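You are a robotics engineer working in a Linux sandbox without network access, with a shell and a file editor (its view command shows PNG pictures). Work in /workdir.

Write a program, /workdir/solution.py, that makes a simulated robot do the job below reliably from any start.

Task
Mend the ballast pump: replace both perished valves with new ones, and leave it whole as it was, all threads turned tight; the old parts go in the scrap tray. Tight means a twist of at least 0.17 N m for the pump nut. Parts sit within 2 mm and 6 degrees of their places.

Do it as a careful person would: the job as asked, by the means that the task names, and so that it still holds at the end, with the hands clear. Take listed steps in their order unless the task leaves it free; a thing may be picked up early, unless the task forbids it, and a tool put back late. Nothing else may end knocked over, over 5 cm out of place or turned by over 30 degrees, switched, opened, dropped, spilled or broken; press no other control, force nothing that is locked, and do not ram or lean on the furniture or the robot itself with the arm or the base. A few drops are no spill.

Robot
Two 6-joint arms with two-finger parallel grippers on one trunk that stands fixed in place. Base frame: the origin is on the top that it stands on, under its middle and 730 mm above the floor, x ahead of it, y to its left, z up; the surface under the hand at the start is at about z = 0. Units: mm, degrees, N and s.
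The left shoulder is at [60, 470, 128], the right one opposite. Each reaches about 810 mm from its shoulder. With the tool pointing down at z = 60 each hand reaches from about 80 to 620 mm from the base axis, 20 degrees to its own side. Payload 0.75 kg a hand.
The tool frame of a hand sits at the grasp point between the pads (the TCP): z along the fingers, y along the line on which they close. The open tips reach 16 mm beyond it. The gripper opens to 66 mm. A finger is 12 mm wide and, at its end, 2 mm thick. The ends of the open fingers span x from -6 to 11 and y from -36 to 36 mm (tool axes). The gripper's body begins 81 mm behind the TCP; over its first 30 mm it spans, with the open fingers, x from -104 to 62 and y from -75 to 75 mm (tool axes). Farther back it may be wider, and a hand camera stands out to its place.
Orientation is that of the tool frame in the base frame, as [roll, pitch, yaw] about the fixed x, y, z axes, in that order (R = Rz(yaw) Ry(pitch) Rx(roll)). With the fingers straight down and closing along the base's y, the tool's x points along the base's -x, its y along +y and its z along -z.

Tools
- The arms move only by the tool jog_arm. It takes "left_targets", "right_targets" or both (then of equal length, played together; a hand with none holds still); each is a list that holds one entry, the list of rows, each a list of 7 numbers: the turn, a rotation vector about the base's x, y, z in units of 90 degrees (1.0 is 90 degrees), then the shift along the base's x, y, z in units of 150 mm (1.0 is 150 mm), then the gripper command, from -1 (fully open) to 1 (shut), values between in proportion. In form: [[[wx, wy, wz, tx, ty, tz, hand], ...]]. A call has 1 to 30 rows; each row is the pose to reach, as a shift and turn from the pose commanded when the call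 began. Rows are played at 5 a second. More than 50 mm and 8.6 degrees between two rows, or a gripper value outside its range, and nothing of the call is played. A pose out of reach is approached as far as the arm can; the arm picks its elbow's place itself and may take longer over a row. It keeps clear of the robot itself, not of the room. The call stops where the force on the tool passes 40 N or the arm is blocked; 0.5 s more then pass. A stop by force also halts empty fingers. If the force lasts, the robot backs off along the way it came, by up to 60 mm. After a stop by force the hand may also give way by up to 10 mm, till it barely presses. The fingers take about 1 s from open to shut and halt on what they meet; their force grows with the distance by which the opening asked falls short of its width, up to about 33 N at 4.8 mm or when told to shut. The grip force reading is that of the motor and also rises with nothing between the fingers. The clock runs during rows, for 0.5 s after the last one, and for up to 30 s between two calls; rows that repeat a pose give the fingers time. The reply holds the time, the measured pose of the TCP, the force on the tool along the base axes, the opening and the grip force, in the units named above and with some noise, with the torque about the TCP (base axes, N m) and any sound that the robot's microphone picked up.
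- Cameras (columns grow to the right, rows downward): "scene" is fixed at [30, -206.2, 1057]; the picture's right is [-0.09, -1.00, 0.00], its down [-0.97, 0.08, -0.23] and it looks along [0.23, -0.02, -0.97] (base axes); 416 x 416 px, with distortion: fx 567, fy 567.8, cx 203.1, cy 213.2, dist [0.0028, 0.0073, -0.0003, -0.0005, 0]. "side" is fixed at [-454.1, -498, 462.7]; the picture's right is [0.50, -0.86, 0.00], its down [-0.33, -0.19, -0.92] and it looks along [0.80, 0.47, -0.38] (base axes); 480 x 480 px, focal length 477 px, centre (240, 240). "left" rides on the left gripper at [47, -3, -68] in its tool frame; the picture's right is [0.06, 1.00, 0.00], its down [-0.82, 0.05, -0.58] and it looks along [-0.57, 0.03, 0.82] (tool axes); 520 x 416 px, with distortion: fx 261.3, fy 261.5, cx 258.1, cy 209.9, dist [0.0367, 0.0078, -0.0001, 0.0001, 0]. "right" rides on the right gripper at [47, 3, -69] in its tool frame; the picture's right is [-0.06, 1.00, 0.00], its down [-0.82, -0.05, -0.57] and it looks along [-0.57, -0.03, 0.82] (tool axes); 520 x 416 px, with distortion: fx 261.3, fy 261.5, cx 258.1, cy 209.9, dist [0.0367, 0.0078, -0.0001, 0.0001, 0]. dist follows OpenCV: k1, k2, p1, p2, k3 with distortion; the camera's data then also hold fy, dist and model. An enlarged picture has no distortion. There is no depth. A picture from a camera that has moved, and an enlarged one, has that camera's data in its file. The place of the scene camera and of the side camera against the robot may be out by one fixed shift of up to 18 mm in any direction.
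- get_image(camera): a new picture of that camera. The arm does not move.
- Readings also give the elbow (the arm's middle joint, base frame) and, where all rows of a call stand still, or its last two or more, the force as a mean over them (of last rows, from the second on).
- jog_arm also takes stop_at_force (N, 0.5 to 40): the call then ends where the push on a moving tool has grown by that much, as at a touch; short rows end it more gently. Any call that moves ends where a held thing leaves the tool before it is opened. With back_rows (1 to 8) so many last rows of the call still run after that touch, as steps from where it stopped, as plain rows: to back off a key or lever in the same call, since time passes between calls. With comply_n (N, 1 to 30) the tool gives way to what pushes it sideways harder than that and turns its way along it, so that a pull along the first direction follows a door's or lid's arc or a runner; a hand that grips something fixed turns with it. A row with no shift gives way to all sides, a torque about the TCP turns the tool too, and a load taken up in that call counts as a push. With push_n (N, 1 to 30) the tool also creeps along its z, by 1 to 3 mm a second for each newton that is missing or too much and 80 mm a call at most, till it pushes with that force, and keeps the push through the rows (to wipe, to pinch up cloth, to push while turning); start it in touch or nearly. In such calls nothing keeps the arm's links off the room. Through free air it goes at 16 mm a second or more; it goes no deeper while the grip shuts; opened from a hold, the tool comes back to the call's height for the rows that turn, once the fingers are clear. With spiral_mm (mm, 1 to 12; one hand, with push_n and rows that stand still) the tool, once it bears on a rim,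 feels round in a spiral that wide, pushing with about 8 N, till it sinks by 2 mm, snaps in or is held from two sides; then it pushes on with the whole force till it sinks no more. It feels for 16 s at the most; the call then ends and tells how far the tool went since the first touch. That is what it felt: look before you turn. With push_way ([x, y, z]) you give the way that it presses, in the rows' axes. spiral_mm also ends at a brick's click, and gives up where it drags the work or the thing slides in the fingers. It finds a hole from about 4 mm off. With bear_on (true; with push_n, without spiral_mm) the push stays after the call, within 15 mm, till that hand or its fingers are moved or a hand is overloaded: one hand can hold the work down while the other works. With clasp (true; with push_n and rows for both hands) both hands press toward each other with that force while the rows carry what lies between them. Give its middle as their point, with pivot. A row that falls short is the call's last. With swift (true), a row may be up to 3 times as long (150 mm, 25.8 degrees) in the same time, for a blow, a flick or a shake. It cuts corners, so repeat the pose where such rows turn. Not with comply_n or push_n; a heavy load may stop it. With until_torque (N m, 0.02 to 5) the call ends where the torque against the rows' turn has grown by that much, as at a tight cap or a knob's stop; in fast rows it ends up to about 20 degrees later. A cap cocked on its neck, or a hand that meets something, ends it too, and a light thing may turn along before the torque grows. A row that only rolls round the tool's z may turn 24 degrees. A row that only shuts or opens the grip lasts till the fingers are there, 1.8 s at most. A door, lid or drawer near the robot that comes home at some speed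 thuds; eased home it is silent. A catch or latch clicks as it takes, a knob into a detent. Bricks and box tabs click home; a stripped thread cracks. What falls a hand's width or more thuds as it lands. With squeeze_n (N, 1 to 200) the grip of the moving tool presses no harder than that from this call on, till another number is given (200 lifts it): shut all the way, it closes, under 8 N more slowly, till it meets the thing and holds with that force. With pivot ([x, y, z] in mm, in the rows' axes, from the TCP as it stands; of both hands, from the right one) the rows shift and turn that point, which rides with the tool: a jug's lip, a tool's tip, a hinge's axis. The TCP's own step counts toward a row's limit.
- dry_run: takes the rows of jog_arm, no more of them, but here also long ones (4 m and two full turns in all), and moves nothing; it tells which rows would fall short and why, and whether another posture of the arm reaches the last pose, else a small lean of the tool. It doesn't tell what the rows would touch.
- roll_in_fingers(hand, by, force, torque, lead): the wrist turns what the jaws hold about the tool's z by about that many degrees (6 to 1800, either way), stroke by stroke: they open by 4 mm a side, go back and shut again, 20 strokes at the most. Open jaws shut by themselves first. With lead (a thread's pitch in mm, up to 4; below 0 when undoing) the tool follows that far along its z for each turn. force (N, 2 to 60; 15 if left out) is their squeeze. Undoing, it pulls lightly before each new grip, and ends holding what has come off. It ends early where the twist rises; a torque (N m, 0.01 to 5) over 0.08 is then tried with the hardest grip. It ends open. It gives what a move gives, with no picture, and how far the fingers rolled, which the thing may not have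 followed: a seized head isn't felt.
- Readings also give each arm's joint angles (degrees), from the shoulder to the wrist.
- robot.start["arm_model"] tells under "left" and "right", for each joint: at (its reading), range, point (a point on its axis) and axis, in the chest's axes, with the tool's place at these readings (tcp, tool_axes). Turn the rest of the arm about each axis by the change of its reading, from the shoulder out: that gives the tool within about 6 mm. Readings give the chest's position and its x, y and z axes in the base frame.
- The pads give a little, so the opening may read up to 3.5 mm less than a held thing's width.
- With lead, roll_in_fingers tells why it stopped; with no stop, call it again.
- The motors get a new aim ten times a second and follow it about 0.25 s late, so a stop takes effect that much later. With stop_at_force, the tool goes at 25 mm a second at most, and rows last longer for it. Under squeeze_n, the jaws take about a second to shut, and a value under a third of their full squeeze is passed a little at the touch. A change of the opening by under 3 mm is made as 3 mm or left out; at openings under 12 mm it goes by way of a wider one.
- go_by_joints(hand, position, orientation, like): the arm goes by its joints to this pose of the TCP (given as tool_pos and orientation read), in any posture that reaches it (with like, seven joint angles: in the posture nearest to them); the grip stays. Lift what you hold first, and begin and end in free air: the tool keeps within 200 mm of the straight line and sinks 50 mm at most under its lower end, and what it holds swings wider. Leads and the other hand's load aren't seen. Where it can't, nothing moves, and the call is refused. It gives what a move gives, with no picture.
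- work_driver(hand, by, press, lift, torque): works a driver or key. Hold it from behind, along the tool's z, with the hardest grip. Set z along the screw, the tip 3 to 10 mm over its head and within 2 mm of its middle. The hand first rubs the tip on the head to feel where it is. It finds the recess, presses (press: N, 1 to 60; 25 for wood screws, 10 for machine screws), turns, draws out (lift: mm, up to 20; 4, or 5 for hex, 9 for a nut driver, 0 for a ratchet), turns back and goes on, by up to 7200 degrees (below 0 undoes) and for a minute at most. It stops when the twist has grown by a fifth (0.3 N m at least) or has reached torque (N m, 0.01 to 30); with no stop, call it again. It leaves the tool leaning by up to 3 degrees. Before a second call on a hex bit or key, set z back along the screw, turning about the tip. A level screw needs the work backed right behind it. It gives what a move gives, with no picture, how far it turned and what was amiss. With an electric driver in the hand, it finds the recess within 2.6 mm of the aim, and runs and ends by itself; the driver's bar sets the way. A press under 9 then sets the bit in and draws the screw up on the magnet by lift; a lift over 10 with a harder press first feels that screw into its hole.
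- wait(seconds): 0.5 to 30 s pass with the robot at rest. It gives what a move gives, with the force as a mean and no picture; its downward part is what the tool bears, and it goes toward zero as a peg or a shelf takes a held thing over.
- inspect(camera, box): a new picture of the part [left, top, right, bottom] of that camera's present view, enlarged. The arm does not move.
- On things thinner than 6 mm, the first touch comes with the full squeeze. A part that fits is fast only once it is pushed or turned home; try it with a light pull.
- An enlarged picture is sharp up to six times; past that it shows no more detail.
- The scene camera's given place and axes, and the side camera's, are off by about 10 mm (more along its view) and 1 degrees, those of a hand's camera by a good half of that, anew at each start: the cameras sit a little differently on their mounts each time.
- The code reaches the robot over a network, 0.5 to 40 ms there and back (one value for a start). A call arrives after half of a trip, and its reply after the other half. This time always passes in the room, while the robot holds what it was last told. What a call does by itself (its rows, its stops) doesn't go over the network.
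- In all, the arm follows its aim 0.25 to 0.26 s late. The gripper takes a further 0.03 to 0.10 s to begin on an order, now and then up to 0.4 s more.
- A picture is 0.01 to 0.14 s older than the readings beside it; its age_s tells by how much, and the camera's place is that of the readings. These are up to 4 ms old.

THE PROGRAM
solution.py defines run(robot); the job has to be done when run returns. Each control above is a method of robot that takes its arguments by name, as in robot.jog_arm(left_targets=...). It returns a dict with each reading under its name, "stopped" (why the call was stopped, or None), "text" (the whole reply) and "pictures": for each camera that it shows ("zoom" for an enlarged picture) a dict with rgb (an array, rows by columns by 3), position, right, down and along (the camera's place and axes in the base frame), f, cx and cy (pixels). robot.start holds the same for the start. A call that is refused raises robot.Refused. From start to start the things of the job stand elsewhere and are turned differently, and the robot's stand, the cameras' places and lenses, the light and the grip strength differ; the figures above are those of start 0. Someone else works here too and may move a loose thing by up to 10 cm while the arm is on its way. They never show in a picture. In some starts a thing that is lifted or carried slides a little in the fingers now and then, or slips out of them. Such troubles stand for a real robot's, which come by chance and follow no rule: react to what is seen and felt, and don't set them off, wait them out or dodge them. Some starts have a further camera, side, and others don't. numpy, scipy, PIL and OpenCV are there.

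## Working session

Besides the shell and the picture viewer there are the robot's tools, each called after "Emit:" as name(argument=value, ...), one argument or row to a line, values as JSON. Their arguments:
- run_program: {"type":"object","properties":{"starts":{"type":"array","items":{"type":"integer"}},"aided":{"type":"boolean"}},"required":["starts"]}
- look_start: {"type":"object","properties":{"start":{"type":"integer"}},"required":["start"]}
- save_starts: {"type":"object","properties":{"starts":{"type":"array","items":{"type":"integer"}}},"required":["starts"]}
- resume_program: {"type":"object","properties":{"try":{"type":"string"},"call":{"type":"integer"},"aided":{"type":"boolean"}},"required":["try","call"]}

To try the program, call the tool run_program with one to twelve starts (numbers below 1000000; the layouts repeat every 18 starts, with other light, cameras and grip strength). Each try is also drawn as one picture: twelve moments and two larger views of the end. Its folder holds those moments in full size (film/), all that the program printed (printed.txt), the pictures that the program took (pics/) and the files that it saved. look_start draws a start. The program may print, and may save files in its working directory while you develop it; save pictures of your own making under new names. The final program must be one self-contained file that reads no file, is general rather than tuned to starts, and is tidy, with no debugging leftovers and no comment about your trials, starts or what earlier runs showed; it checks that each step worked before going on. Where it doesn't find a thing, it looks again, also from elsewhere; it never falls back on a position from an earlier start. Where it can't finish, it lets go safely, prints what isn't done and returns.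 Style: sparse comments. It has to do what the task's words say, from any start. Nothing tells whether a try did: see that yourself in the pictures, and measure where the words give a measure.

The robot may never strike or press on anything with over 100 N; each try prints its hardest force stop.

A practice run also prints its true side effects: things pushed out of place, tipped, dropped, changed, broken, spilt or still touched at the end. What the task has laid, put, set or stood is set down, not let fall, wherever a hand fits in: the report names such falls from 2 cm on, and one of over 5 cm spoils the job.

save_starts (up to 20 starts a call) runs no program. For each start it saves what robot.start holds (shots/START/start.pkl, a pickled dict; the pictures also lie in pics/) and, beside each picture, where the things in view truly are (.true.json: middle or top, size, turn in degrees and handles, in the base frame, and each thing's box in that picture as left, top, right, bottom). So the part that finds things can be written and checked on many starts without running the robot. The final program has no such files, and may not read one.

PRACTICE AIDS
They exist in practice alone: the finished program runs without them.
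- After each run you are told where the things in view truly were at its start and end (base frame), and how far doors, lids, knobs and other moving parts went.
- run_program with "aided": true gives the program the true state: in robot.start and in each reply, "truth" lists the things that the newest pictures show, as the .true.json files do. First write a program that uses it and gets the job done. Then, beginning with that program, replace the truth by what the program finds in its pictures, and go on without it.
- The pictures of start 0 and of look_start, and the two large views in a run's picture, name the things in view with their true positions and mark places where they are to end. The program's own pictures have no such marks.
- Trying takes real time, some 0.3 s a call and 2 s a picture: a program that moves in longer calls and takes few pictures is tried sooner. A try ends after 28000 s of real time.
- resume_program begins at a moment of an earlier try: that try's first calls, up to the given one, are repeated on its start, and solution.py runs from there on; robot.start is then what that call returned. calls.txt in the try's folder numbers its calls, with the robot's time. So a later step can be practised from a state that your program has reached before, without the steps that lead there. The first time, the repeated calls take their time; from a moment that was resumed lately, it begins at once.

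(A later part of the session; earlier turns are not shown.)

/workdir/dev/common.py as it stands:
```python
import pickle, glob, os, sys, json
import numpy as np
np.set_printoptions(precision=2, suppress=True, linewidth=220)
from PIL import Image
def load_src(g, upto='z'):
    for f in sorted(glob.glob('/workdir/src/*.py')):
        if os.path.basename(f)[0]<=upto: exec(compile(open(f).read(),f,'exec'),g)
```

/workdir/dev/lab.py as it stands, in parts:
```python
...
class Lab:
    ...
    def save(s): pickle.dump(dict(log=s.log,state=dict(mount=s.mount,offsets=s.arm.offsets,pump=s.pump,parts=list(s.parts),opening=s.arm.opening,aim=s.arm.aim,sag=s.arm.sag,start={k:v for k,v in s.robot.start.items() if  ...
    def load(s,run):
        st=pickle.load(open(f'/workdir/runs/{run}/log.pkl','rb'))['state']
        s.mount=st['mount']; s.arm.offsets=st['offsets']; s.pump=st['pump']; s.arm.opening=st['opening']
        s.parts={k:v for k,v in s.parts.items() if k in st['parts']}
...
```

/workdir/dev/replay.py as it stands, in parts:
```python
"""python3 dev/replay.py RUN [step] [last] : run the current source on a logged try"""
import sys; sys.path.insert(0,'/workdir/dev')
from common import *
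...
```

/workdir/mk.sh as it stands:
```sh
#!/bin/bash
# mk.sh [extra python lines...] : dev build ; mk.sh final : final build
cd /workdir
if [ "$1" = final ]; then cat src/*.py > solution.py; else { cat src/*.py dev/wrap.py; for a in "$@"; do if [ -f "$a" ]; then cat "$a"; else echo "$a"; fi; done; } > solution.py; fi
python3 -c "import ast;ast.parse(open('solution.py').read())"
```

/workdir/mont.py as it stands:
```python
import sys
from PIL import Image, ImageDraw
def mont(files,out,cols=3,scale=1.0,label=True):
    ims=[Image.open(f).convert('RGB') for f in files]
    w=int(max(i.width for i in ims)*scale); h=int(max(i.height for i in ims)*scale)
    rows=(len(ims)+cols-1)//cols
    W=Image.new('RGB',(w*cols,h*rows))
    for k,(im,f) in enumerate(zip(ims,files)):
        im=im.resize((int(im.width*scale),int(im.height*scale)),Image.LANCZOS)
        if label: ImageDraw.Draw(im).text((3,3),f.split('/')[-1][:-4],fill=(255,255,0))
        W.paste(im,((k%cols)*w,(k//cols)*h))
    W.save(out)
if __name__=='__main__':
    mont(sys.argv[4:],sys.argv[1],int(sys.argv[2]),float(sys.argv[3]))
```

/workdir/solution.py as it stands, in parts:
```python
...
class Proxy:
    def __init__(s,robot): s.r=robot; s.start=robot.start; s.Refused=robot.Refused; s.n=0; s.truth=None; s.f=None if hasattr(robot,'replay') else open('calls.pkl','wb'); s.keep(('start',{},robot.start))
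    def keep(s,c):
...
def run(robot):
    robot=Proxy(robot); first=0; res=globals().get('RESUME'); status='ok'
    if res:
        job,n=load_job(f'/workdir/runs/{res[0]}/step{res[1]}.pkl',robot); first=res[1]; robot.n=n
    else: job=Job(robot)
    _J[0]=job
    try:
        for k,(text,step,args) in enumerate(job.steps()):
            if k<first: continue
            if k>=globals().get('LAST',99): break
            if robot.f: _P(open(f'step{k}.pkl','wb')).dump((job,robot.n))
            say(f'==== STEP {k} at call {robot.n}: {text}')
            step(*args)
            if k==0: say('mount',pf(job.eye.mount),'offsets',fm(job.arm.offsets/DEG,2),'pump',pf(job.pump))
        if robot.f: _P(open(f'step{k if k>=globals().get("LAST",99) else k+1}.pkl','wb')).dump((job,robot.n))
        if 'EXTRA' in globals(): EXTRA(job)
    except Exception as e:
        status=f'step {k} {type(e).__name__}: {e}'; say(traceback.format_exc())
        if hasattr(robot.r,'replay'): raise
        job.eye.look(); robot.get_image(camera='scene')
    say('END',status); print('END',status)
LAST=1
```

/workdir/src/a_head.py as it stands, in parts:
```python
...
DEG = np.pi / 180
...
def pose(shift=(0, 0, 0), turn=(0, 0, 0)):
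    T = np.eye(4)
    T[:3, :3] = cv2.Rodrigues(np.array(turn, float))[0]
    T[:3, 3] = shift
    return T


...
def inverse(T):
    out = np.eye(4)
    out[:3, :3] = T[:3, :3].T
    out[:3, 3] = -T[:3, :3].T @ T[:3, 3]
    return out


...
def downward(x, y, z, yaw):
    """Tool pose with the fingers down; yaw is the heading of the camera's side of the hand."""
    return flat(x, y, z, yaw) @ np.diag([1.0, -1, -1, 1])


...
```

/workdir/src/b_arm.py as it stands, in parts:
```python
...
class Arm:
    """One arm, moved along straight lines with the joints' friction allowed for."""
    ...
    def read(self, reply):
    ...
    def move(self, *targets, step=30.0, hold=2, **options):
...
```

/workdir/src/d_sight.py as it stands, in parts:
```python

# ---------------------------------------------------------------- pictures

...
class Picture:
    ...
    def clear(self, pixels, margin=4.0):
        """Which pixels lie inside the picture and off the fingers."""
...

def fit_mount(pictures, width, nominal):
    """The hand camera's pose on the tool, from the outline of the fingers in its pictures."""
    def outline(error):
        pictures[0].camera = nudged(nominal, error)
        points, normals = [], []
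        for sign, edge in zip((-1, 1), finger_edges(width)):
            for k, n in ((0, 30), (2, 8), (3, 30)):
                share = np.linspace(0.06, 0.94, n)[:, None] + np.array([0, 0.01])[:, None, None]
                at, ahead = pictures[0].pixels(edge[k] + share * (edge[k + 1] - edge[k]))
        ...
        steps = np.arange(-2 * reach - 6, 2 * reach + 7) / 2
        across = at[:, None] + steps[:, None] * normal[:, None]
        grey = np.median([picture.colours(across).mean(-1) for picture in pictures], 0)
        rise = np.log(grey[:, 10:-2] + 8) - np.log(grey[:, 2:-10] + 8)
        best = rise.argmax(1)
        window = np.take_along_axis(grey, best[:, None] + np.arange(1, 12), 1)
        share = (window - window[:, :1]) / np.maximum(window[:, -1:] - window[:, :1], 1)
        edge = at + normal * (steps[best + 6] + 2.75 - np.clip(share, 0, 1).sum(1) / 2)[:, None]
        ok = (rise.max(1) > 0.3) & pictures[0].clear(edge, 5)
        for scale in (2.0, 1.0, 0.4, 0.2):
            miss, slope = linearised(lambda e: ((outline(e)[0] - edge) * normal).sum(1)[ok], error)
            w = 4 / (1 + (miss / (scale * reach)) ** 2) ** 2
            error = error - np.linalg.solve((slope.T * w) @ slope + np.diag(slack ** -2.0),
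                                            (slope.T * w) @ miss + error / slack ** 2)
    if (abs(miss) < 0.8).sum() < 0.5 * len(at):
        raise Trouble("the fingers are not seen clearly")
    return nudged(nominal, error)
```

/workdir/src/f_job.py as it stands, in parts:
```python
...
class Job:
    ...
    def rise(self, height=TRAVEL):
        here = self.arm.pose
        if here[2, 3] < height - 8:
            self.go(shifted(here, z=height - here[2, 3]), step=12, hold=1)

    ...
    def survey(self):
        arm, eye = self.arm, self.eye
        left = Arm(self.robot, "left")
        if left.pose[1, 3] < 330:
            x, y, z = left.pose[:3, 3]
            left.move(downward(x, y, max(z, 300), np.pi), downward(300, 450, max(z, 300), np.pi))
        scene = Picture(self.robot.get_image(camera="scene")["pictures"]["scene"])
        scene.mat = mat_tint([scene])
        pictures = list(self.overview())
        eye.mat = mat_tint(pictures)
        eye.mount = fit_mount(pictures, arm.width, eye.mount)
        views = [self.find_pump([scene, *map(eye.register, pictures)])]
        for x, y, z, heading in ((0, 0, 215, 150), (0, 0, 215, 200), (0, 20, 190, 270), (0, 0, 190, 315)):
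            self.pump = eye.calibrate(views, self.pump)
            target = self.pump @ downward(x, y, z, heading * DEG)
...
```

```bash
cd /workdir && ls src runs/013_start0 && sed -i "s/hasattr(robot,'replay')/type(robot).__name__=='Replay'/; s/hasattr(robot.r,'replay')/type(robot.r).__name__=='Replay'/" dev/wrap.py && cut -c1-200 runs/013_start14/log.txt && python3 - <<'E'
import pickle
for i in range(18):
    S=pickle.load(open(f'/workdir/shots/{i}/start.pkl','rb'))
    print(i,S['left_tool_pos'],S['left_orientation'],S['left_joint angles'],'|',S['right_tool_pos'],S['right_orientation'])
E
python3 mont.py /tmp/o.png 4 0.8 runs/013_start0/pics/*right.png
```

```text
runs/013_start0:
calls.txt
film
film.png
log.txt
pics
printed.txt
solution.py

src:
a_head.py
b_arm.py
c_solids.py
d_sight.py
e_room.py
f_job.py
==== STEP 0 at call 0: find the pump, the new valves and the tray
> survey
  #2 2.2s [369.7 -293.2 245.1] t[-1.1 -0.5] y180.0 j6 29.7/30.2 F [-6.1 -3.7 -2.9] M [-0.11 0.14 0.01] w 65.9 0.1  
  #4 4.0s [257.7 -283.7 257.1] t[1.0 0.9] y-179.8 j6 43.1/42.5 F [4.6 4.8 3.2] M [0.16 -0.11 0.01] w 65.9 0.0  
  #6 5.8s [142.2 -290.0 252.4] t[0.2 0.4] y-180.0 j6 65.4/65.4 F [2.8 4.5 2.3] M [0.18 -0.12 -0.02] w 65.9 0.1  
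  #8 7.7s [20.1 -211.2 239.9] t[0.1 -1.3] y179.9 j6 98.8/98.7 F [1.8 -5.0 -2.4] M [-0.23 -0.08 -0.02] w 65.9 0.1  
  #10 10.1s [141.2 -70.0 249.4] t[-0.1 -0.3] y180.0 j6 78.5/78.4 F [-1.7 -8.9 -4.7] M [0.20 -0.11 -0.02] w 65.9 0.0  
  #12 11.9s [257.2 -68.5 252.3] t[0.1 -0.1] y179.9 j6 64.0/63.3 F [-4.3 -7.4 -4.0] M [0.18 -0.03 -0.01] w 65.9 0.1  
  #14 13.6s [374.0 -71.4 248.0] t[-0.1 -0.1] y-180.0 j6 51.7/51.5 F [-3.4 -3.5 -1.4] M [-0.03 -0.03 -0.04] w 65.9 0.0  
  > find_pump
    #16 18.1s [198.4 -126.3 281.2] t[-0.1 0.7] y-179.9 j6 67.8/68.1 F [4.4 6.5 4.1] M [-0.10 0.05 0.02] w 65.9 0.0  
    fit #17 wood share 0.16 n 26 d [4.5 13.3 -0.5 2.4 1.3 0.4] at [197.7 -113.8 -0.5] t[1.9 1.9] y105.4
    fit #17 wood share 0.92 n 166 d [-0.5 10.1 1.9 0.2 4.0 1.1] at [196.8 -107.5 1.9] t[4.0 -0.1] y1.1
  #18 20.8s [-2.6 0.3 213.5] t[0.1 -0.4] y150.0 j6 94.7/94.6 F [-0.3 0.2 2.8] M [-0.21 0.02 0.01] w 65.9 0.1  
  fit #19 wood share 0.79 n 140 d [0.5 0.5 -0.4 0.0 0.2 -0.1] at [231.4 -106.8 -0.4] t[0.2 -0.0] y0.3
  #20 23.4s [-0.2 0.2 213.5] t[0.0 0.1] y-160.3 j6 44.5/43.9 F [-1.7 -3.2 -1.5] M [-0.09 0.05 -0.02] w 65.9 0.2  
  fit #21 wood share 0.88 n 157 d [0.2 -0.4 -0.2 -0.1 0.0 -0.0] at [232.5 -107.8 -0.2] t[0.0 0.1] y-0.3
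  #22 26.7s [0.7 18.9 189.7] t[0.0 -0.0] y-89.8 j6 -25.0/-25.3 F [-2.8 -7.5 -2.1] M [-0.07 0.06 -0.03] w 65.9 0.0  
  fit #23 wood share 0.90 n 185 d [0.3 0.4 -0.2 -0.1 0.1 0.1] at [232.7 -107.0 -0.2] t[0.1 0.1] y-0.1
  #24 29.2s [1.1 1.1 192.2] t[0.0 0.0] y-45.2 j6 -70.8/-71.2 F [3.7 8.9 2.2] M [-0.19 0.01 -0.03] w 65.9 0.1  
  fit #25 wood share 0.79 n 145 d [0.1 0.0 0.3 -0.0 0.1 0.1] at [232.7 -107.0 0.3] t[0.1 0.0] y-0.4
  fit #25 wood share 0.00 n 0 d [0.0 0.0 0.0 0.0 0.0 0.0] at [232.8 -106.9 0.0] t[0.0 0.0] y-0.4
  fit #25 wood share 0.94 n 63 d [-3.1 -2.0 -0.1 -0.1 0.2 -0.0] at [229.7 -108.9 -0.1] t[0.2 0.1] y-0.4
  fit #25 wood share 0.92 n 138 d [-2.5 -0.6 -1.0 -0.1 -0.0 -0.0] at [230.3 -107.5 -1.0] t[-0.0 0.1] y-0.4
  fit #25 wood share 0.95 n 89 d [-1.3 2.2 -0.2 0.0 -0.2 0.1] at [231.6 -104.7 -0.2] t[-0.2 -0.0] y-0.2
  fit #25 wood share 0.94 n 159 d [0.3 1.0 0.2 0.1 -0.0 -0.0] at [233.2 -105.9 0.2] t[-0.0 -0.1] y-0.4
  fit #25 wood share 0.77 n 121 d [0.3 -1.1 0.9 0.2 0.1 -0.1] at [233.1 -108.0 0.9] t[0.1 -0.2] y-0.4
  fit #25 wood share 0.00 n 0 d [0.0 0.0 0.0 0.0 0.0 0.0] at [232.8 -106.9 0.0] t[0.0 0.0] y-0.4
  fit #25 wood share 0.79 n 140 d [-0.1 0.2 -0.1 0.1 -0.0 -0.1] at [232.7 -106.7 -0.1] t[-0.0 -0.1] y-0.4
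  > spot_in scrap tray
    > measure scrap tray
      fit #25 red share 0.81 n 25 d [3.1 0.8 -0.0 -0.0 0.0 -2.2] at [245.5 -304.9 -0.0] t[-0.0 0.0] y77.8
    = spot_in scrap tray bench [245.5 -304.9 0.0] t[0.0 0.0] y77.8 True cpu 1.3 [([240.0, -296.0, 11.0], -101.0, 0)]
  > spot_in new valve
    > measure new valve
      fit #25 orange share 1.00 n 12 d [-2.7 -0.4 -0.1 0.0 0.0 -12.1] at [164.6 -53.2 -0.1] t[0.0 -0.0] y-12.1
    = spot_in new valve bench [164.6 -53.2 0.0] t[0.0 0.0] y-12.1 True cpu 0.9 [([150.0, -49.0, 12.0], -178.0, 0), ([322.0, -277.0, 12.0], -178.0, 0)]
  > spot_in new valve
    > measure new valve
      fit #25 orange share 1.00 n 18 d [-0.0 -0.2 -0.0 0.0 -0.0 -4.3] at [330.5 -286.5 -0.0] t[-0.0 -0.0] y-4.3
    = spot_in new valve bench [330.5 -286.5 0.0] t[0.0 0.0] y-4.3 True cpu 0.9 [([150.0, -49.0, 12.0], -178.0, 0), ([322.0, -277.0, 12.0], -178.0, 0)]
mount [57.6 -0.8 -76.9] t[-32.9 -1.9] y93.4 offsets [0.00 0.29 0.09 -3.96 -1.83 1.49] pump [232.9 -106.7 0.0] t[0.0 0.0] y-1.1
END ok
0 [300.2, 470.0, 326.6] [179.9, -0.3, -179.9] [0.1, -19.3, 0.0, 90.7, -0.1, 108.9, 0.1] | [349.4, -450.2, 337.8] [-179.8, -0.4, -179.9]
1 [396.5, 469.8, 254.3] [179.9, -0.5, -179.9] [0.1, -3.9, 0.0, 89.5, -0.1, 94.9, 0.1] | [391.2, -418.6, 258.7] [-179.9, -0.4, -179.9]
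2 [396.2, 469.6, 254.2] [179.9, -0.6, -179.9] [0.1, -3.8, 0.0, 89.6, -0.1, 94.9, 0.1] | [354.3, -288.5, 258.4] [-179.8, -0.3, -179.9]
3 [396.8, 469.7, 283.5] [179.9, -0.6, -179.9] [0.1, -3.0, 0.0, 82.9, -0.1, 100.8, 0.2] | [286.1, -361.8, 289.1] [-179.7, -0.3, -180.0]
4 [300.6, 469.6, 326.1] [-180.0, -0.4, -179.9] [0.1, -19.3, 0.0, 90.8, 0.0, 108.9, 0.1] | [287.5, -305.0, 336.3] [-179.6, -0.3, 180.0]
5 [397.1, 469.9, 297.4] [179.9, -0.6, -179.9] [0.1, -2.4, 0.0, 79.5, -0.1, 103.6, 0.1] | [295.5, -349.2, 301.6] [-179.7, -0.5, -180.0]
6 [396.7, 470.4, 252.5] [-179.9, -0.6, -180.0] [-0.1, -3.8, 0.0, 89.8, 0.1, 94.6, -0.2] | [402.4, -345.9, 257.8] [-179.8, -0.6, -179.9]
7 [300.0, 470.1, 309.5] [180.0, -0.4, -179.8] [0.1, -20.2, 0.0, 94.9, 0.0, 105.7, 0.1] | [332.7, -398.0, 313.6] [-179.7, -0.3, -179.9]
8 [299.9, 470.1, 326.5] [179.9, -0.3, 179.8] [0.1, -19.3, 0.0, 90.8, -0.1, 108.9, -0.2] | [257.1, -368.4, 362.9] [-179.8, -0.3, -179.9]
9 [300.4, 469.9, 321.5] [179.9, -0.3, 179.8] [0.1, -19.5, 0.0, 91.9, -0.1, 108.0, -0.2] | [327.4, -369.1, 324.6] [-179.7, -0.5, -179.9]
10 [395.9, 470.5, 253.0] [179.9, -0.6, 179.9] [0.0, -3.9, 0.0, 89.9, -0.1, 94.7, -0.2] | [354.1, -383.3, 258.5] [-179.9, -0.5, -179.9]
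11 [300.0, 469.7, 315.1] [-180.0, -0.4, -179.9] [0.1, -19.9, 0.0, 93.6, 0.0, 106.8, 0.1] | [286.0, -305.3, 318.7] [-179.7, -0.4, -179.9]
12 [396.5, 470.4, 252.6] [-179.9, -0.6, -180.0] [-0.1, -3.8, 0.0, 89.8, 0.1, 94.7, -0.2] | [319.4, -361.4, 258.8] [-179.8, -0.4, 180.0]
13 [396.1, 470.8, 254.4] [-179.9, -0.4, -179.9] [-0.2, -4.0, 0.0, 89.6, 0.1, 94.8, -0.2] | [373.7, -363.8, 258.2] [-179.7, -0.4, -179.9]
14 [300.3, 470.0, 326.0] [179.9, -0.4, -179.9] [0.1, -19.3, 0.0, 90.8, -0.1, 108.9, 0.1] | [304.0, -409.4, 344.3] [-180.0, -0.4, -179.8]
15 [396.3, 470.9, 254.3] [180.0, -0.6, -180.0] [-0.1, -3.8, 0.0, 89.5, 0.0, 95.0, -0.2] | [289.2, -377.2, 259.5] [-180.0, -0.3, -179.9]
16 [300.4, 470.6, 326.2] [180.0, -0.4, 180.0] [-0.1, -19.2, 0.0, 90.8, 0.0, 108.9, -0.2] | [327.6, -357.9, 335.3] [-179.9, -0.5, -179.8]
17 [349.4, 60.7, 255.8] [179.3, -0.5, 179.9] [54.7, 38.8, 0.0, 25.4, 0.0, 116.7, 54.6] | [316.6, -320.0, 258.5] [-179.7, -0.5, -179.9]
```

View /tmp/o.png

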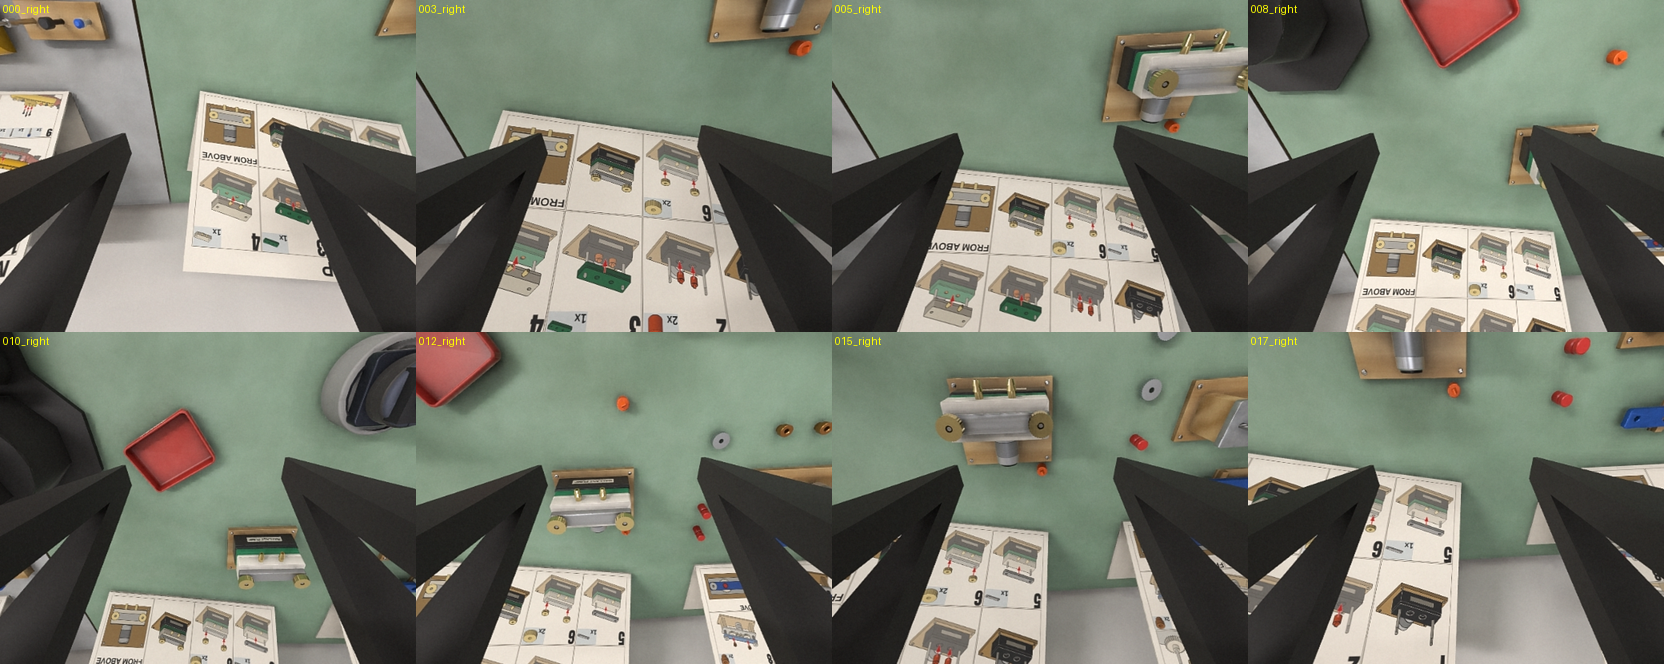

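```bash
cd /workdir && cat dev/t_mount.py | head -30; cat runs/013_start0/pics/003_right.json | head -c 900; cat > /tmp/t.py <<'E'
import sys; sys.path.insert(0,'/workdir/dev')
from common import *
load_src(globals(),'d')
S=pickle.load(open('shots/0/start.pkl','rb'))
class R: start=S
a=Arm(R,'right'); nom=inverse(a.pose)@Picture(S['pictures']['right']).camera
P=[]
for f in sorted(glob.glob('runs/013_start0/pics/*right.png'))[1:]:
    P.append(Picture({**S['pictures']['right'],'rgb':np.array(Image.open(f).convert('RGB'))}))
src=open('src/d_sight.py').read(); src=src[src.index('def fit_mount'):].replace("    if (abs(miss)","        print(reach,error[:3],error[3:]/DEG,ok.sum(),(abs(miss)<.8).sum(),len(at))\n    global LAST; LAST=(at,edge,ok)\n    if (abs(miss)")
exec(src)
try: fit_mount(P,65.9,nom)
except Trouble as e: print(e)
im=np.median([p.soft for p in P],0).astype(np.uint8); im=cv2.resize(im,None,fx=2,fy=2)
for p,e,o in zip(*LAST): cv2.circle(im,tuple(int(v) for v in p*2),2,(255,0,0),-1); cv2.circle(im,tuple(int(v) for v in e*2),1,(0,255,0) if o else (0,0,255),-1)
Image.fromarray(im).save('/tmp/o.png')
E
python3 /tmp/t.py
```

```text
from common import *
load_src(globals(),'d')
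import time
M0=pose([47.03,3.01,-66.99],[-0.46967,-0.49799,1.57418])
for d in sorted(glob.glob('/workdir/runs/005_*')):
    L=pickle.load(open(d+'/log.pkl','rb'))
    views=[(Picture(l['r']['pictures']['right']),l['state']['right_width']) for l in L[1:] if l['r']['pictures'] and l['tag'] in('g-0.2','g0.5','g-1')]
    t=time.time(); M,ok=fit_mount(views,M0); M1,ok1=fit_mount(views[2:],M0);print(gap(M0,M)/[1,1,1,DEG,DEG,DEG],round(ok,2),gap(M,M1)/[1,1,1,DEG,DEG,DEG],round(time.time()-t,2))
{"position": [321.6, -286.5, 315.4], "right": [0.0649, 0.9979, -0.0082], "down": [0.8258, -0.0491, 0.5618], "along": [0.5602, -0.0433, -0.8273], "f": 261.3, "cx": 258.1, "cy": 209.9, "fy": 261.5, "dist": [0.0367, 0.0078, -0.0001, 0.0001, 0], "model": "radial", "age_s": 0.038}45 [-1.26  0.59  3.9 ] [ 0.48 -0.59 -0.27] 136 136 136
30 [-1.24  0.65  3.93] [ 0.54 -0.62 -0.29] 136 136 136
16 [-1.24  0.65  3.93] [ 0.54 -0.62 -0.29] 136 136 136
8 [-1.24  0.65  3.93] [ 0.54 -0.62 -0.29] 136 136 136
4 [-1.25  0.66  3.93] [ 0.54 -0.62 -0.29] 136 136 136
2 [-1.25  0.65  3.92] [ 0.53 -0.61 -0.29] 136 136 136
2 [-1.25  0.65  3.92] [ 0.53 -0.61 -0.29] 136 136 136
```

View /tmp/o.png

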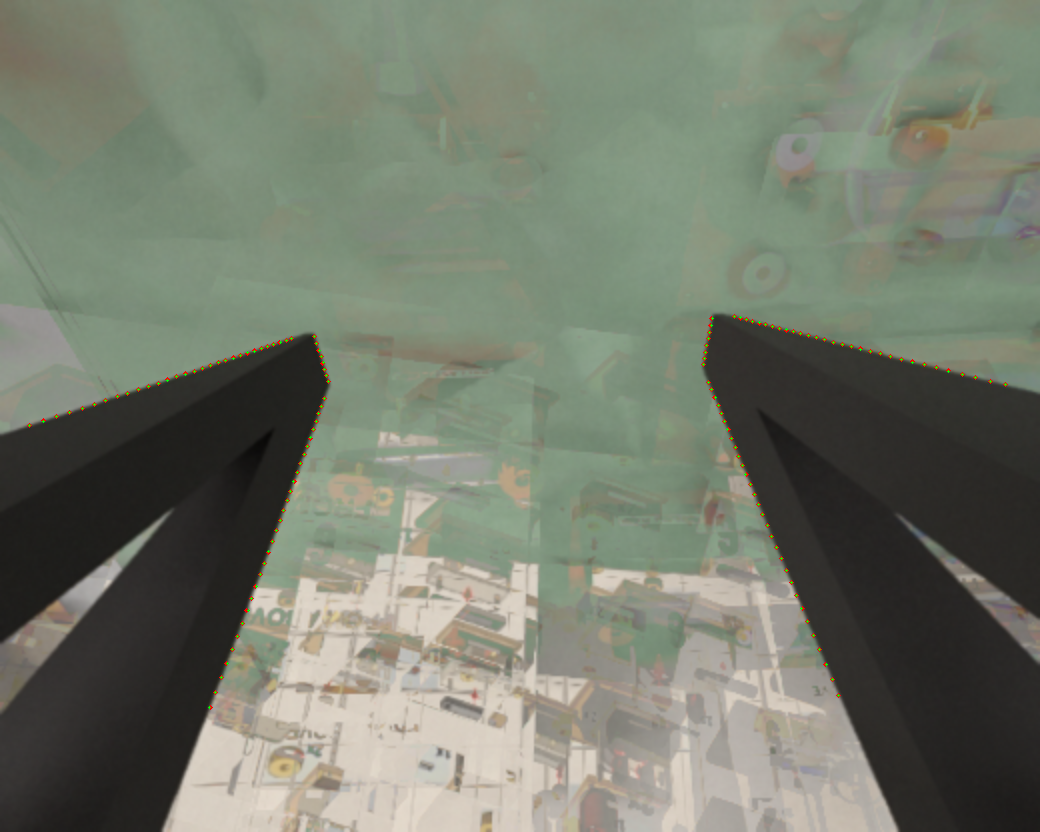

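```bash
cd /workdir && python3 - <<'E'
import re
s=open('src/d_sight.py').read()
s=s.replace("ok = (rise.max(1) > 0.3) & pictures[0].clear(edge, 5)","ok = (rise.max(1) > 0.3) & ((edge > 5) & (edge < pictures[0].size - 5)).all(1)")
open('src/d_sight.py','w').write(s)
s=open('src/f_job.py').read()
s=s.replace("""            x, y, z = left.pose[:3, 3]
            left.move(downward(x, y, max(z, 300), np.pi), downward(300, 450, max(z, 300), np.pi))
""","""            left.move(downward(300, 450, 300, np.pi))
""")
open('src/f_job.py','w').write(s)
E
./mk.sh 'LAST=1'
```

```text
(no output)
```

Emit:
run_program(
  starts=[0,17,9,11],
  aided=true,
)

```text
start 0: the program ran to its end; ended at 39 s after 26 calls; force stops 0; side effects: none; picture: runs/014_start0/film.png
truly, at the start (base frame, mm): new valve middle [366.0, -50.0, 12.0], turned 24.0 degrees; new valve middle [139.0, -50.0, 12.0], turned 115.0 degrees; valve plate middle [270.0, -100.0, 52.0], turned -90.0 degrees; pump head middle [262.0, -100.0, 70.0], turned -90.0 degrees; clamp bar middle [270.0, -100.0, 86.0], turned -90.0 degrees; pump nut middle [270.0, -55.0, 96.0], turned -90.0 degrees; pump nut middle [270.0, -145.0, 96.0], turned -90.0 degrees; scrap tray top [76.0, -256.0, 4.0], turned 120.0 degrees; large gear middle [290.0, 446.0, 38.0], turned -90.0 degrees; large gear middle [290.0, 524.0, 38.0], turned -90.0 degrees; gear holder middle [290.0, 485.0, 10.0], turned -90.0 degrees; beacon mast middle [322.0, -607.0, 31.0], turned -90.0 degrees; snorkel mast middle [322.0, -645.0, 34.0], turned -90.0 degrees; bronze bush middle [185.0, 350.0, 8.0], turned -90.0 degrees; periscope middle [322.0, -683.0, 45.0], turned -90.0 degrees; bearing bar middle [410.0, 290.0, 17.0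], turned -90.0 degrees
truly, at the end (base frame, mm): new valve middle [366.0, -50.0, 12.0], turned 24.0 degrees; new valve middle [139.0, -50.0, 12.0], turned 115.0 degrees; valve plate middle [270.0, -100.0, 52.0], turned -90.0 degrees; pump head middle [262.0, -100.0, 70.0], turned -90.0 degrees; clamp bar middle [270.0, -100.0, 86.0], turned -90.0 degrees; pump nut middle [270.0, -55.0, 96.0], turned -90.0 degrees; pump nut middle [270.0, -145.0, 96.0], turned -90.0 degrees; scrap tray top [76.0, -256.0, 4.0], turned 120.0 degrees; gearbox nut middle [257.0, 95.0, 7.0], turned -90.0 degrees; drive joint middle [325.0, 95.0, 15.0], turned -90.0 degrees; gearbox nut middle [195.0, 95.0, 7.0], turned -90.0 degrees; drive joint middle [380.0, 95.0, 15.0], turned -90.0 degrees; large gear middle [290.0, 446.0, 38.0], turned -90.0 degrees; large gear middle [290.0, 524.0, 38.0], turned -90.0 degrees; scrap tray middle [76.0, -256.0, 11.0], turned -60.0 degrees; gear holder middle [290.0, 485.0, 10.0], turned -90.0 degrees
END ok

start 17: the program ran to its end; ended at 28 s after 28 calls; force stops 0; side effects: none; picture: runs/014_start17/film.png
truly, at the start (base frame, mm): new valve middle [377.0, 7.0, 12.0], turned -167.0 degrees; new valve middle [147.0, -21.0, 12.0], turned 47.0 degrees; valve plate middle [320.0, -100.0, 52.0], turned -90.0 degrees; pump head middle [312.0, -100.0, 70.0], turned -90.0 degrees; clamp bar middle [320.0, -100.0, 86.0], turned -90.0 degrees; pump nut middle [320.0, -55.0, 96.0], turned -90.0 degrees; pump nut middle [320.0, -145.0, 96.0], turned -90.0 degrees; scrap tray top [330.0, -255.0, 4.0], turned 66.0 degrees; drive joint middle [375.0, 95.0, 15.0], turned -90.0 degrees; gearbox nut middle [307.0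, 95.0, 7.0], turned -90.0 degrees; drive joint middle [430.0, 95.0, 15.0], turned -90.0 degrees; scrap tray middle [330.0, -255.0, 11.0], turned -114.0 degrees; gearbox nut middle [245.0, 95.0, 7.0], turned -90.0 degrees; bronze bush middle [235.0, 185.0, 8.0], turned -90.0 degrees; bronze bush middle [235.0, 240.0, 8.0], turned -90.0 degrees; leaflet middle [609.0, -201.0, 133.0], turned -79.0 degrees
truly, at the end (base frame, mm): new valve middle [377.0, 7.0, 12.0], turned -167.0 degrees; new valve middle [147.0, -21.0, 12.0], turned 47.0 degrees; valve plate middle [320.0, -100.0, 52.0], turned -90.0 degrees; pump head middle [312.0, -100.0, 70.0], turned -90.0 degrees; clamp bar middle [320.0, -100.0, 86.0], turned -90.0 degrees; pump nut middle [320.0, -55.0, 96.0], turned -90.0 degrees; pump nut middle [320.0, -145.0, 96.0], turned -90.0 degrees; scrap tray top [330.0, -255.0, 4.0], turned 66.0 degrees; large gear middle [340.0, 446.0, 38.0], turned -90.0 degrees; large gear middle [340.0, 524.0, 38.0], turned -90.0 degrees; gear holder middle [340.0, 485.0, 10.0], turned -90.0 degrees; scrap tray middle [330.0, -255.0, 11.0], turned -114.0 degrees; bronze bush middle [235.0, 350.0, 8.0], turned -90.0 degrees; drive joint middle [375.0, 95.0, 15.0], turned -90.0 degrees; gearbox nut middle [307.0, 95.0, 7.0], turned -90.0 degrees; gearbox nut middle [245.0, 95.0, 7.0], turned -90.0 degrees
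END step 0 Trouble: the pump is not found

start 9: the program ran to its end; ended at 27 s after 27 calls; force stops 0; side effects: none; picture: runs/014_start9/film.png
truly, at the start (base frame, mm): new valve middle [192.0, -11.0, 12.0], turned -16.0 degrees; new valve middle [209.0, -135.0, 12.0], turned 152.0 degrees; valve plate middle [270.0, -150.0, 52.0], turned -90.0 degrees; pump head middle [262.0, -150.0, 70.0], turned -90.0 degrees; clamp bar middle [270.0, -150.0, 86.0], turned -90.0 degrees; pump nut middle [270.0, -105.0, 96.0], turned -90.0 degrees; pump nut middle [270.0, -195.0, 96.0], turned -90.0 degrees; scrap tray top [117.0, -156.0, 4.0], turned 99.0 degrees; large gear middle [290.0, 474.0, 38.0], turned -90.0 degrees; large gear middle [290.0, 396.0, 38.0], turned -90.0 degrees; leaflet middle [476.0, -247.0, 133.0], turned -101.0 degrees; gear holder middle [290.0, 435.0, 10.0], turned -90.0 degrees; bar rest middle [410.0, 260.0, 7.0], turned -90.0 degrees; bearing bar middle [410.0, 240.0, 17.0], turned -90.0 degrees; bronze bush middle [185.0, 245.0, 8.0], turned -90.0 degrees; beacon mast middle [322.0, -657.0, 31.0], turned -90.0 degrees
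truly, at the end (base frame, mm): new valve middle [192.0, -11.0, 12.0], turned -16.0 degrees; new valve middle [209.0, -135.0, 12.0], turned 152.0 degrees; valve plate middle [270.0, -150.0, 52.0], turned -90.0 degrees; pump head middle [262.0, -150.0, 70.0], turned -90.0 degrees; clamp bar middle [270.0, -150.0, 86.0], turned -90.0 degrees; pump nut middle [270.0, -105.0, 96.0], turned -90.0 degrees; pump nut middle [270.0, -195.0, 96.0], turned -90.0 degrees; scrap tray top [117.0, -156.0, 4.0], turned 99.0 degrees; large gear middle [290.0, 474.0, 38.0], turned -90.0 degrees; leaflet middle [476.0, -247.0, 133.0], turned -101.0 degrees; large gear middle [290.0, 396.0, 38.0], turned -90.0 degrees; scrap tray middle [117.0, -156.0, 11.0], turned -81.0 degrees; gear holder middle [290.0, 435.0, 10.0], turned -90.0 degrees; gearbox nut middle [257.0, 45.0, 7.0], turned -90.0 degrees; drive joint middle [325.0, 45.0, 15.0], turned -90.0 degrees; gearbox nut middle [195.0, 45.0, 7.0], turned -90.0 degrees
END step 0 Trouble: the pump is not found

start 11: the program ran to its end; ended at 28 s after 25 calls; force stops 0; side effects: none; picture: runs/014_start11/film.png
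truly, at the start (base frame, mm): new valve middle [131.0, -236.0, 12.0], turned 31.0 degrees; new valve middle [-10.0, -136.0, 12.0], turned -104.0 degrees; valve plate middle [220.0, -100.0, 52.0], turned -90.0 degrees; pump head middle [212.0, -100.0, 70.0], turned -90.0 degrees; clamp bar middle [220.0, -100.0, 86.0], turned -90.0 degrees; pump nut middle [220.0, -55.0, 96.0], turned -90.0 degrees; pump nut middle [220.0, -145.0, 96.0], turned -90.0 degrees; scrap tray top [238.0, -293.0, 4.0], turned 97.0 degrees; large gear middle [240.0, 446.0, 38.0], turned -90.0 degrees; large gear middle [240.0, 524.0, 38.0], turned -90.0 degrees; gear holder middle [240.0, 485.0, 10.0], turned -90.0 degrees; scrap tray middle [238.0, -293.0, 11.0], turned -83.0 degrees; leaflet middle [477.0, -181.0, 133.0], turned -87.0 degrees; bearing bar middle [360.0, 290.0, 17.0], turned -90.0 degrees; bar rest middle [360.0, 310.0, 7.0], turned -90.0 degrees; leaflet middle [539.0, 320.0, 133.0], turned -90.0 degrees
truly, at the end (base frame, mm): new valve middle [131.0, -236.0, 12.0], turned 31.0 degrees; new valve middle [-10.0, -136.0, 12.0], turned -104.0 degrees; valve plate middle [220.0, -100.0, 52.0], turned -90.0 degrees; pump head middle [212.0, -100.0, 70.0], turned -90.0 degrees; clamp bar middle [220.0, -100.0, 86.0], turned -90.0 degrees; pump nut middle [220.0, -55.0, 96.0], turned -90.0 degrees; pump nut middle [220.0, -145.0, 96.0], turned -90.0 degrees; scrap tray top [238.0, -293.0, 4.0], turned 97.0 degrees; scrap tray middle [238.0, -293.0, 11.0], turned -83.0 degrees; gearbox nut middle [207.0, 95.0, 7.0], turned -90.0 degrees; drive joint middle [275.0, 95.0, 15.0], turned -90.0 degrees; gearbox nut middle [145.0, 95.0, 7.0], turned -90.0 degrees; leaflet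 middle [477.0, -181.0, 133.0], turned -87.0 degrees; drive joint middle [330.0, 95.0, 15.0], turned -90.0 degrees; large gear middle [240.0, 446.0, 38.0], turned -90.0 degrees; large gear middle [240.0, 524.0, 38.0], turned -90.0 degrees
END ok
```

```bash
cd /workdir && for s in 17 9; do grep -A14 "> find_pump" runs/014_start$s/log.txt | cut -c1-130; done; grep "mount\|spot_in.*bench" runs/014_start{0,11}/log.txt | cut -c1-220; python3 dev/replay.py 014_start17 0; ls /tmp/fits; python3 mont.py /tmp/o.png 3 0.6 $(ls /tmp/fits/* | head -6)
```

```text
  > find_pump
    #17 21.2s [314.6 -100.1 277.5] t[0.0 -0.0] y-180.0 j6 55.4/55.5 F [6.1 8.2 4.0] M [-0.09 0.09 0.05] w 66.0 0.0  
    fit #18 wood share 0.20 n 30 d [2.2 1.9 -1.1 -0.9 -0.3 0.0] at [328.9 -97.5 -1.1] t[-0.7 0.7] y30.0
    fit #18 wood share 0.21 n 32 d [5.9 -5.5 -4.5 -1.7 1.3 0.8] at [328.4 -102.6 -4.5] t[2.0 0.8] y-29.2
    #19 22.9s [-8.2 -16.9 279.6] t[0.0 0.1] y-149.9 j6 55.4/55.2 F [5.8 9.3 4.6] M [-0.04 0.04 0.02] w 66.0 0.1  
    fit #20 wood share 0.14 n 27 d [4.4 -0.3 4.3 0.2 -3.3 1.5] at [319.8 -106.8 4.3] t[-0.6 -3.3] y76.5
    #21 24.4s [-1.5 13.1 280.5] t[0.0 -0.1] y105.1 j6 55.7/55.8 F [7.3 9.4 5.8] M [-0.12 0.10 0.06] w 66.0 0.1  
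    fit #22 wood share 0.12 n 21 d [5.7 -2.8 5.8 -3.3 2.1 5.2] at [322.6 -107.1 5.8] t[-2.8 2.8] y80.1
    #23 25.8s [6.0 16.4 279.4] t[0.2 -0.0] y105.0 j6 56.4/56.8 F [-5.6 -9.8 -7.0] M [0.07 -0.08 -0.03] w 66.0 0.0  
    fit #24 wood share 0.12 n 20 d [4.2 -11.8 6.2 -2.9 -1.9 0.6] at [340.5 -104.6 6.2] t[-2.3 -2.6] y105.7
    #25 27.3s [19.6 15.0 279.6] t[-0.1 0.2] y75.1 j6 56.0/56.1 F [-7.1 -8.3 -7.5] M [0.18 -0.08 0.03] w 66.0 0.0  
    fit #26 wood share 0.21 n 35 d [-3.1 -8.3 6.1 -4.2 4.1 8.0] at [325.2 -109.7 6.1] t[-3.3 4.8] y82.8
    TROUBLE in find_pump the pump is not found
  TROUBLE in survey the pump is not found
Traceback (most recent call last):
runs/014_start0/log.txt:    = spot_in scrap tray bench [83.4 -254.3 0.0] t[0.0 0.0] y-59.6 True cpu 1.1 [([76.0, -256.0, 11.0], -60.0, 0)]
runs/014_start0/log.txt:    = spot_in new valve bench [369.7 -42.0 0.0] t[0.0 0.0] y7.6 True cpu 0.8 [([366.0, -50.0, 12.0], 24.0, 0), ([139.0, -50.0, 12.0], 115.0, 0)]
runs/014_start0/log.txt:    = spot_in new valve bench [143.1 -46.9 0.0] t[0.0 0.0] y0.6 True cpu 0.8 [([366.0, -50.0, 12.0], 24.0, 0), ([139.0, -50.0, 12.0], 115.0, 0)]
runs/014_start0/log.txt:mount [46.0 3.8 -63.5] t[-33.4 -2.3] y93.2 offsets [0.00 0.01 0.01 2.02 -2.65 -2.30] pump [274.5 -94.9 0.0] t[0.0 -0.0] y-179.2
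runs/014_start11/log.txt:    = spot_in scrap tray bench [224.2 -284.3 0.0] t[0.0 0.0] y7.0 True cpu 1.4 [([238.0, -293.0, 11.0], -83.0, 0)]
runs/014_start11/log.txt:    = spot_in new valve bench [-10.6 -137.3 0.0] t[0.0 0.0] y-3.1 True cpu 0.8 [([131.0, -236.0, 12.0], 31.0, 0), ([-10.0, -136.0, 12.0], -104.0, 0)]
runs/014_start11/log.txt:    = spot_in new valve bench [130.6 -236.7 0.0] t[0.0 0.0] y2.8 True cpu 0.8 [([131.0, -236.0, 12.0], 31.0, 0), ([-10.0, -136.0, 12.0], -104.0, 0)]
runs/014_start11/log.txt:mount [49.2 1.1 -70.0] t[-33.1 -2.7] y93.5 offsets [0.00 0.09 0.11 -0.06 -0.31 1.92] pump [219.9 -100.0 0.0] t[0.0 0.0] y0.1
END the pump is not found
0018_001.png
0018_002.png
0020_003.png
0022_004.png
0024_005.png
0026_006.png
```

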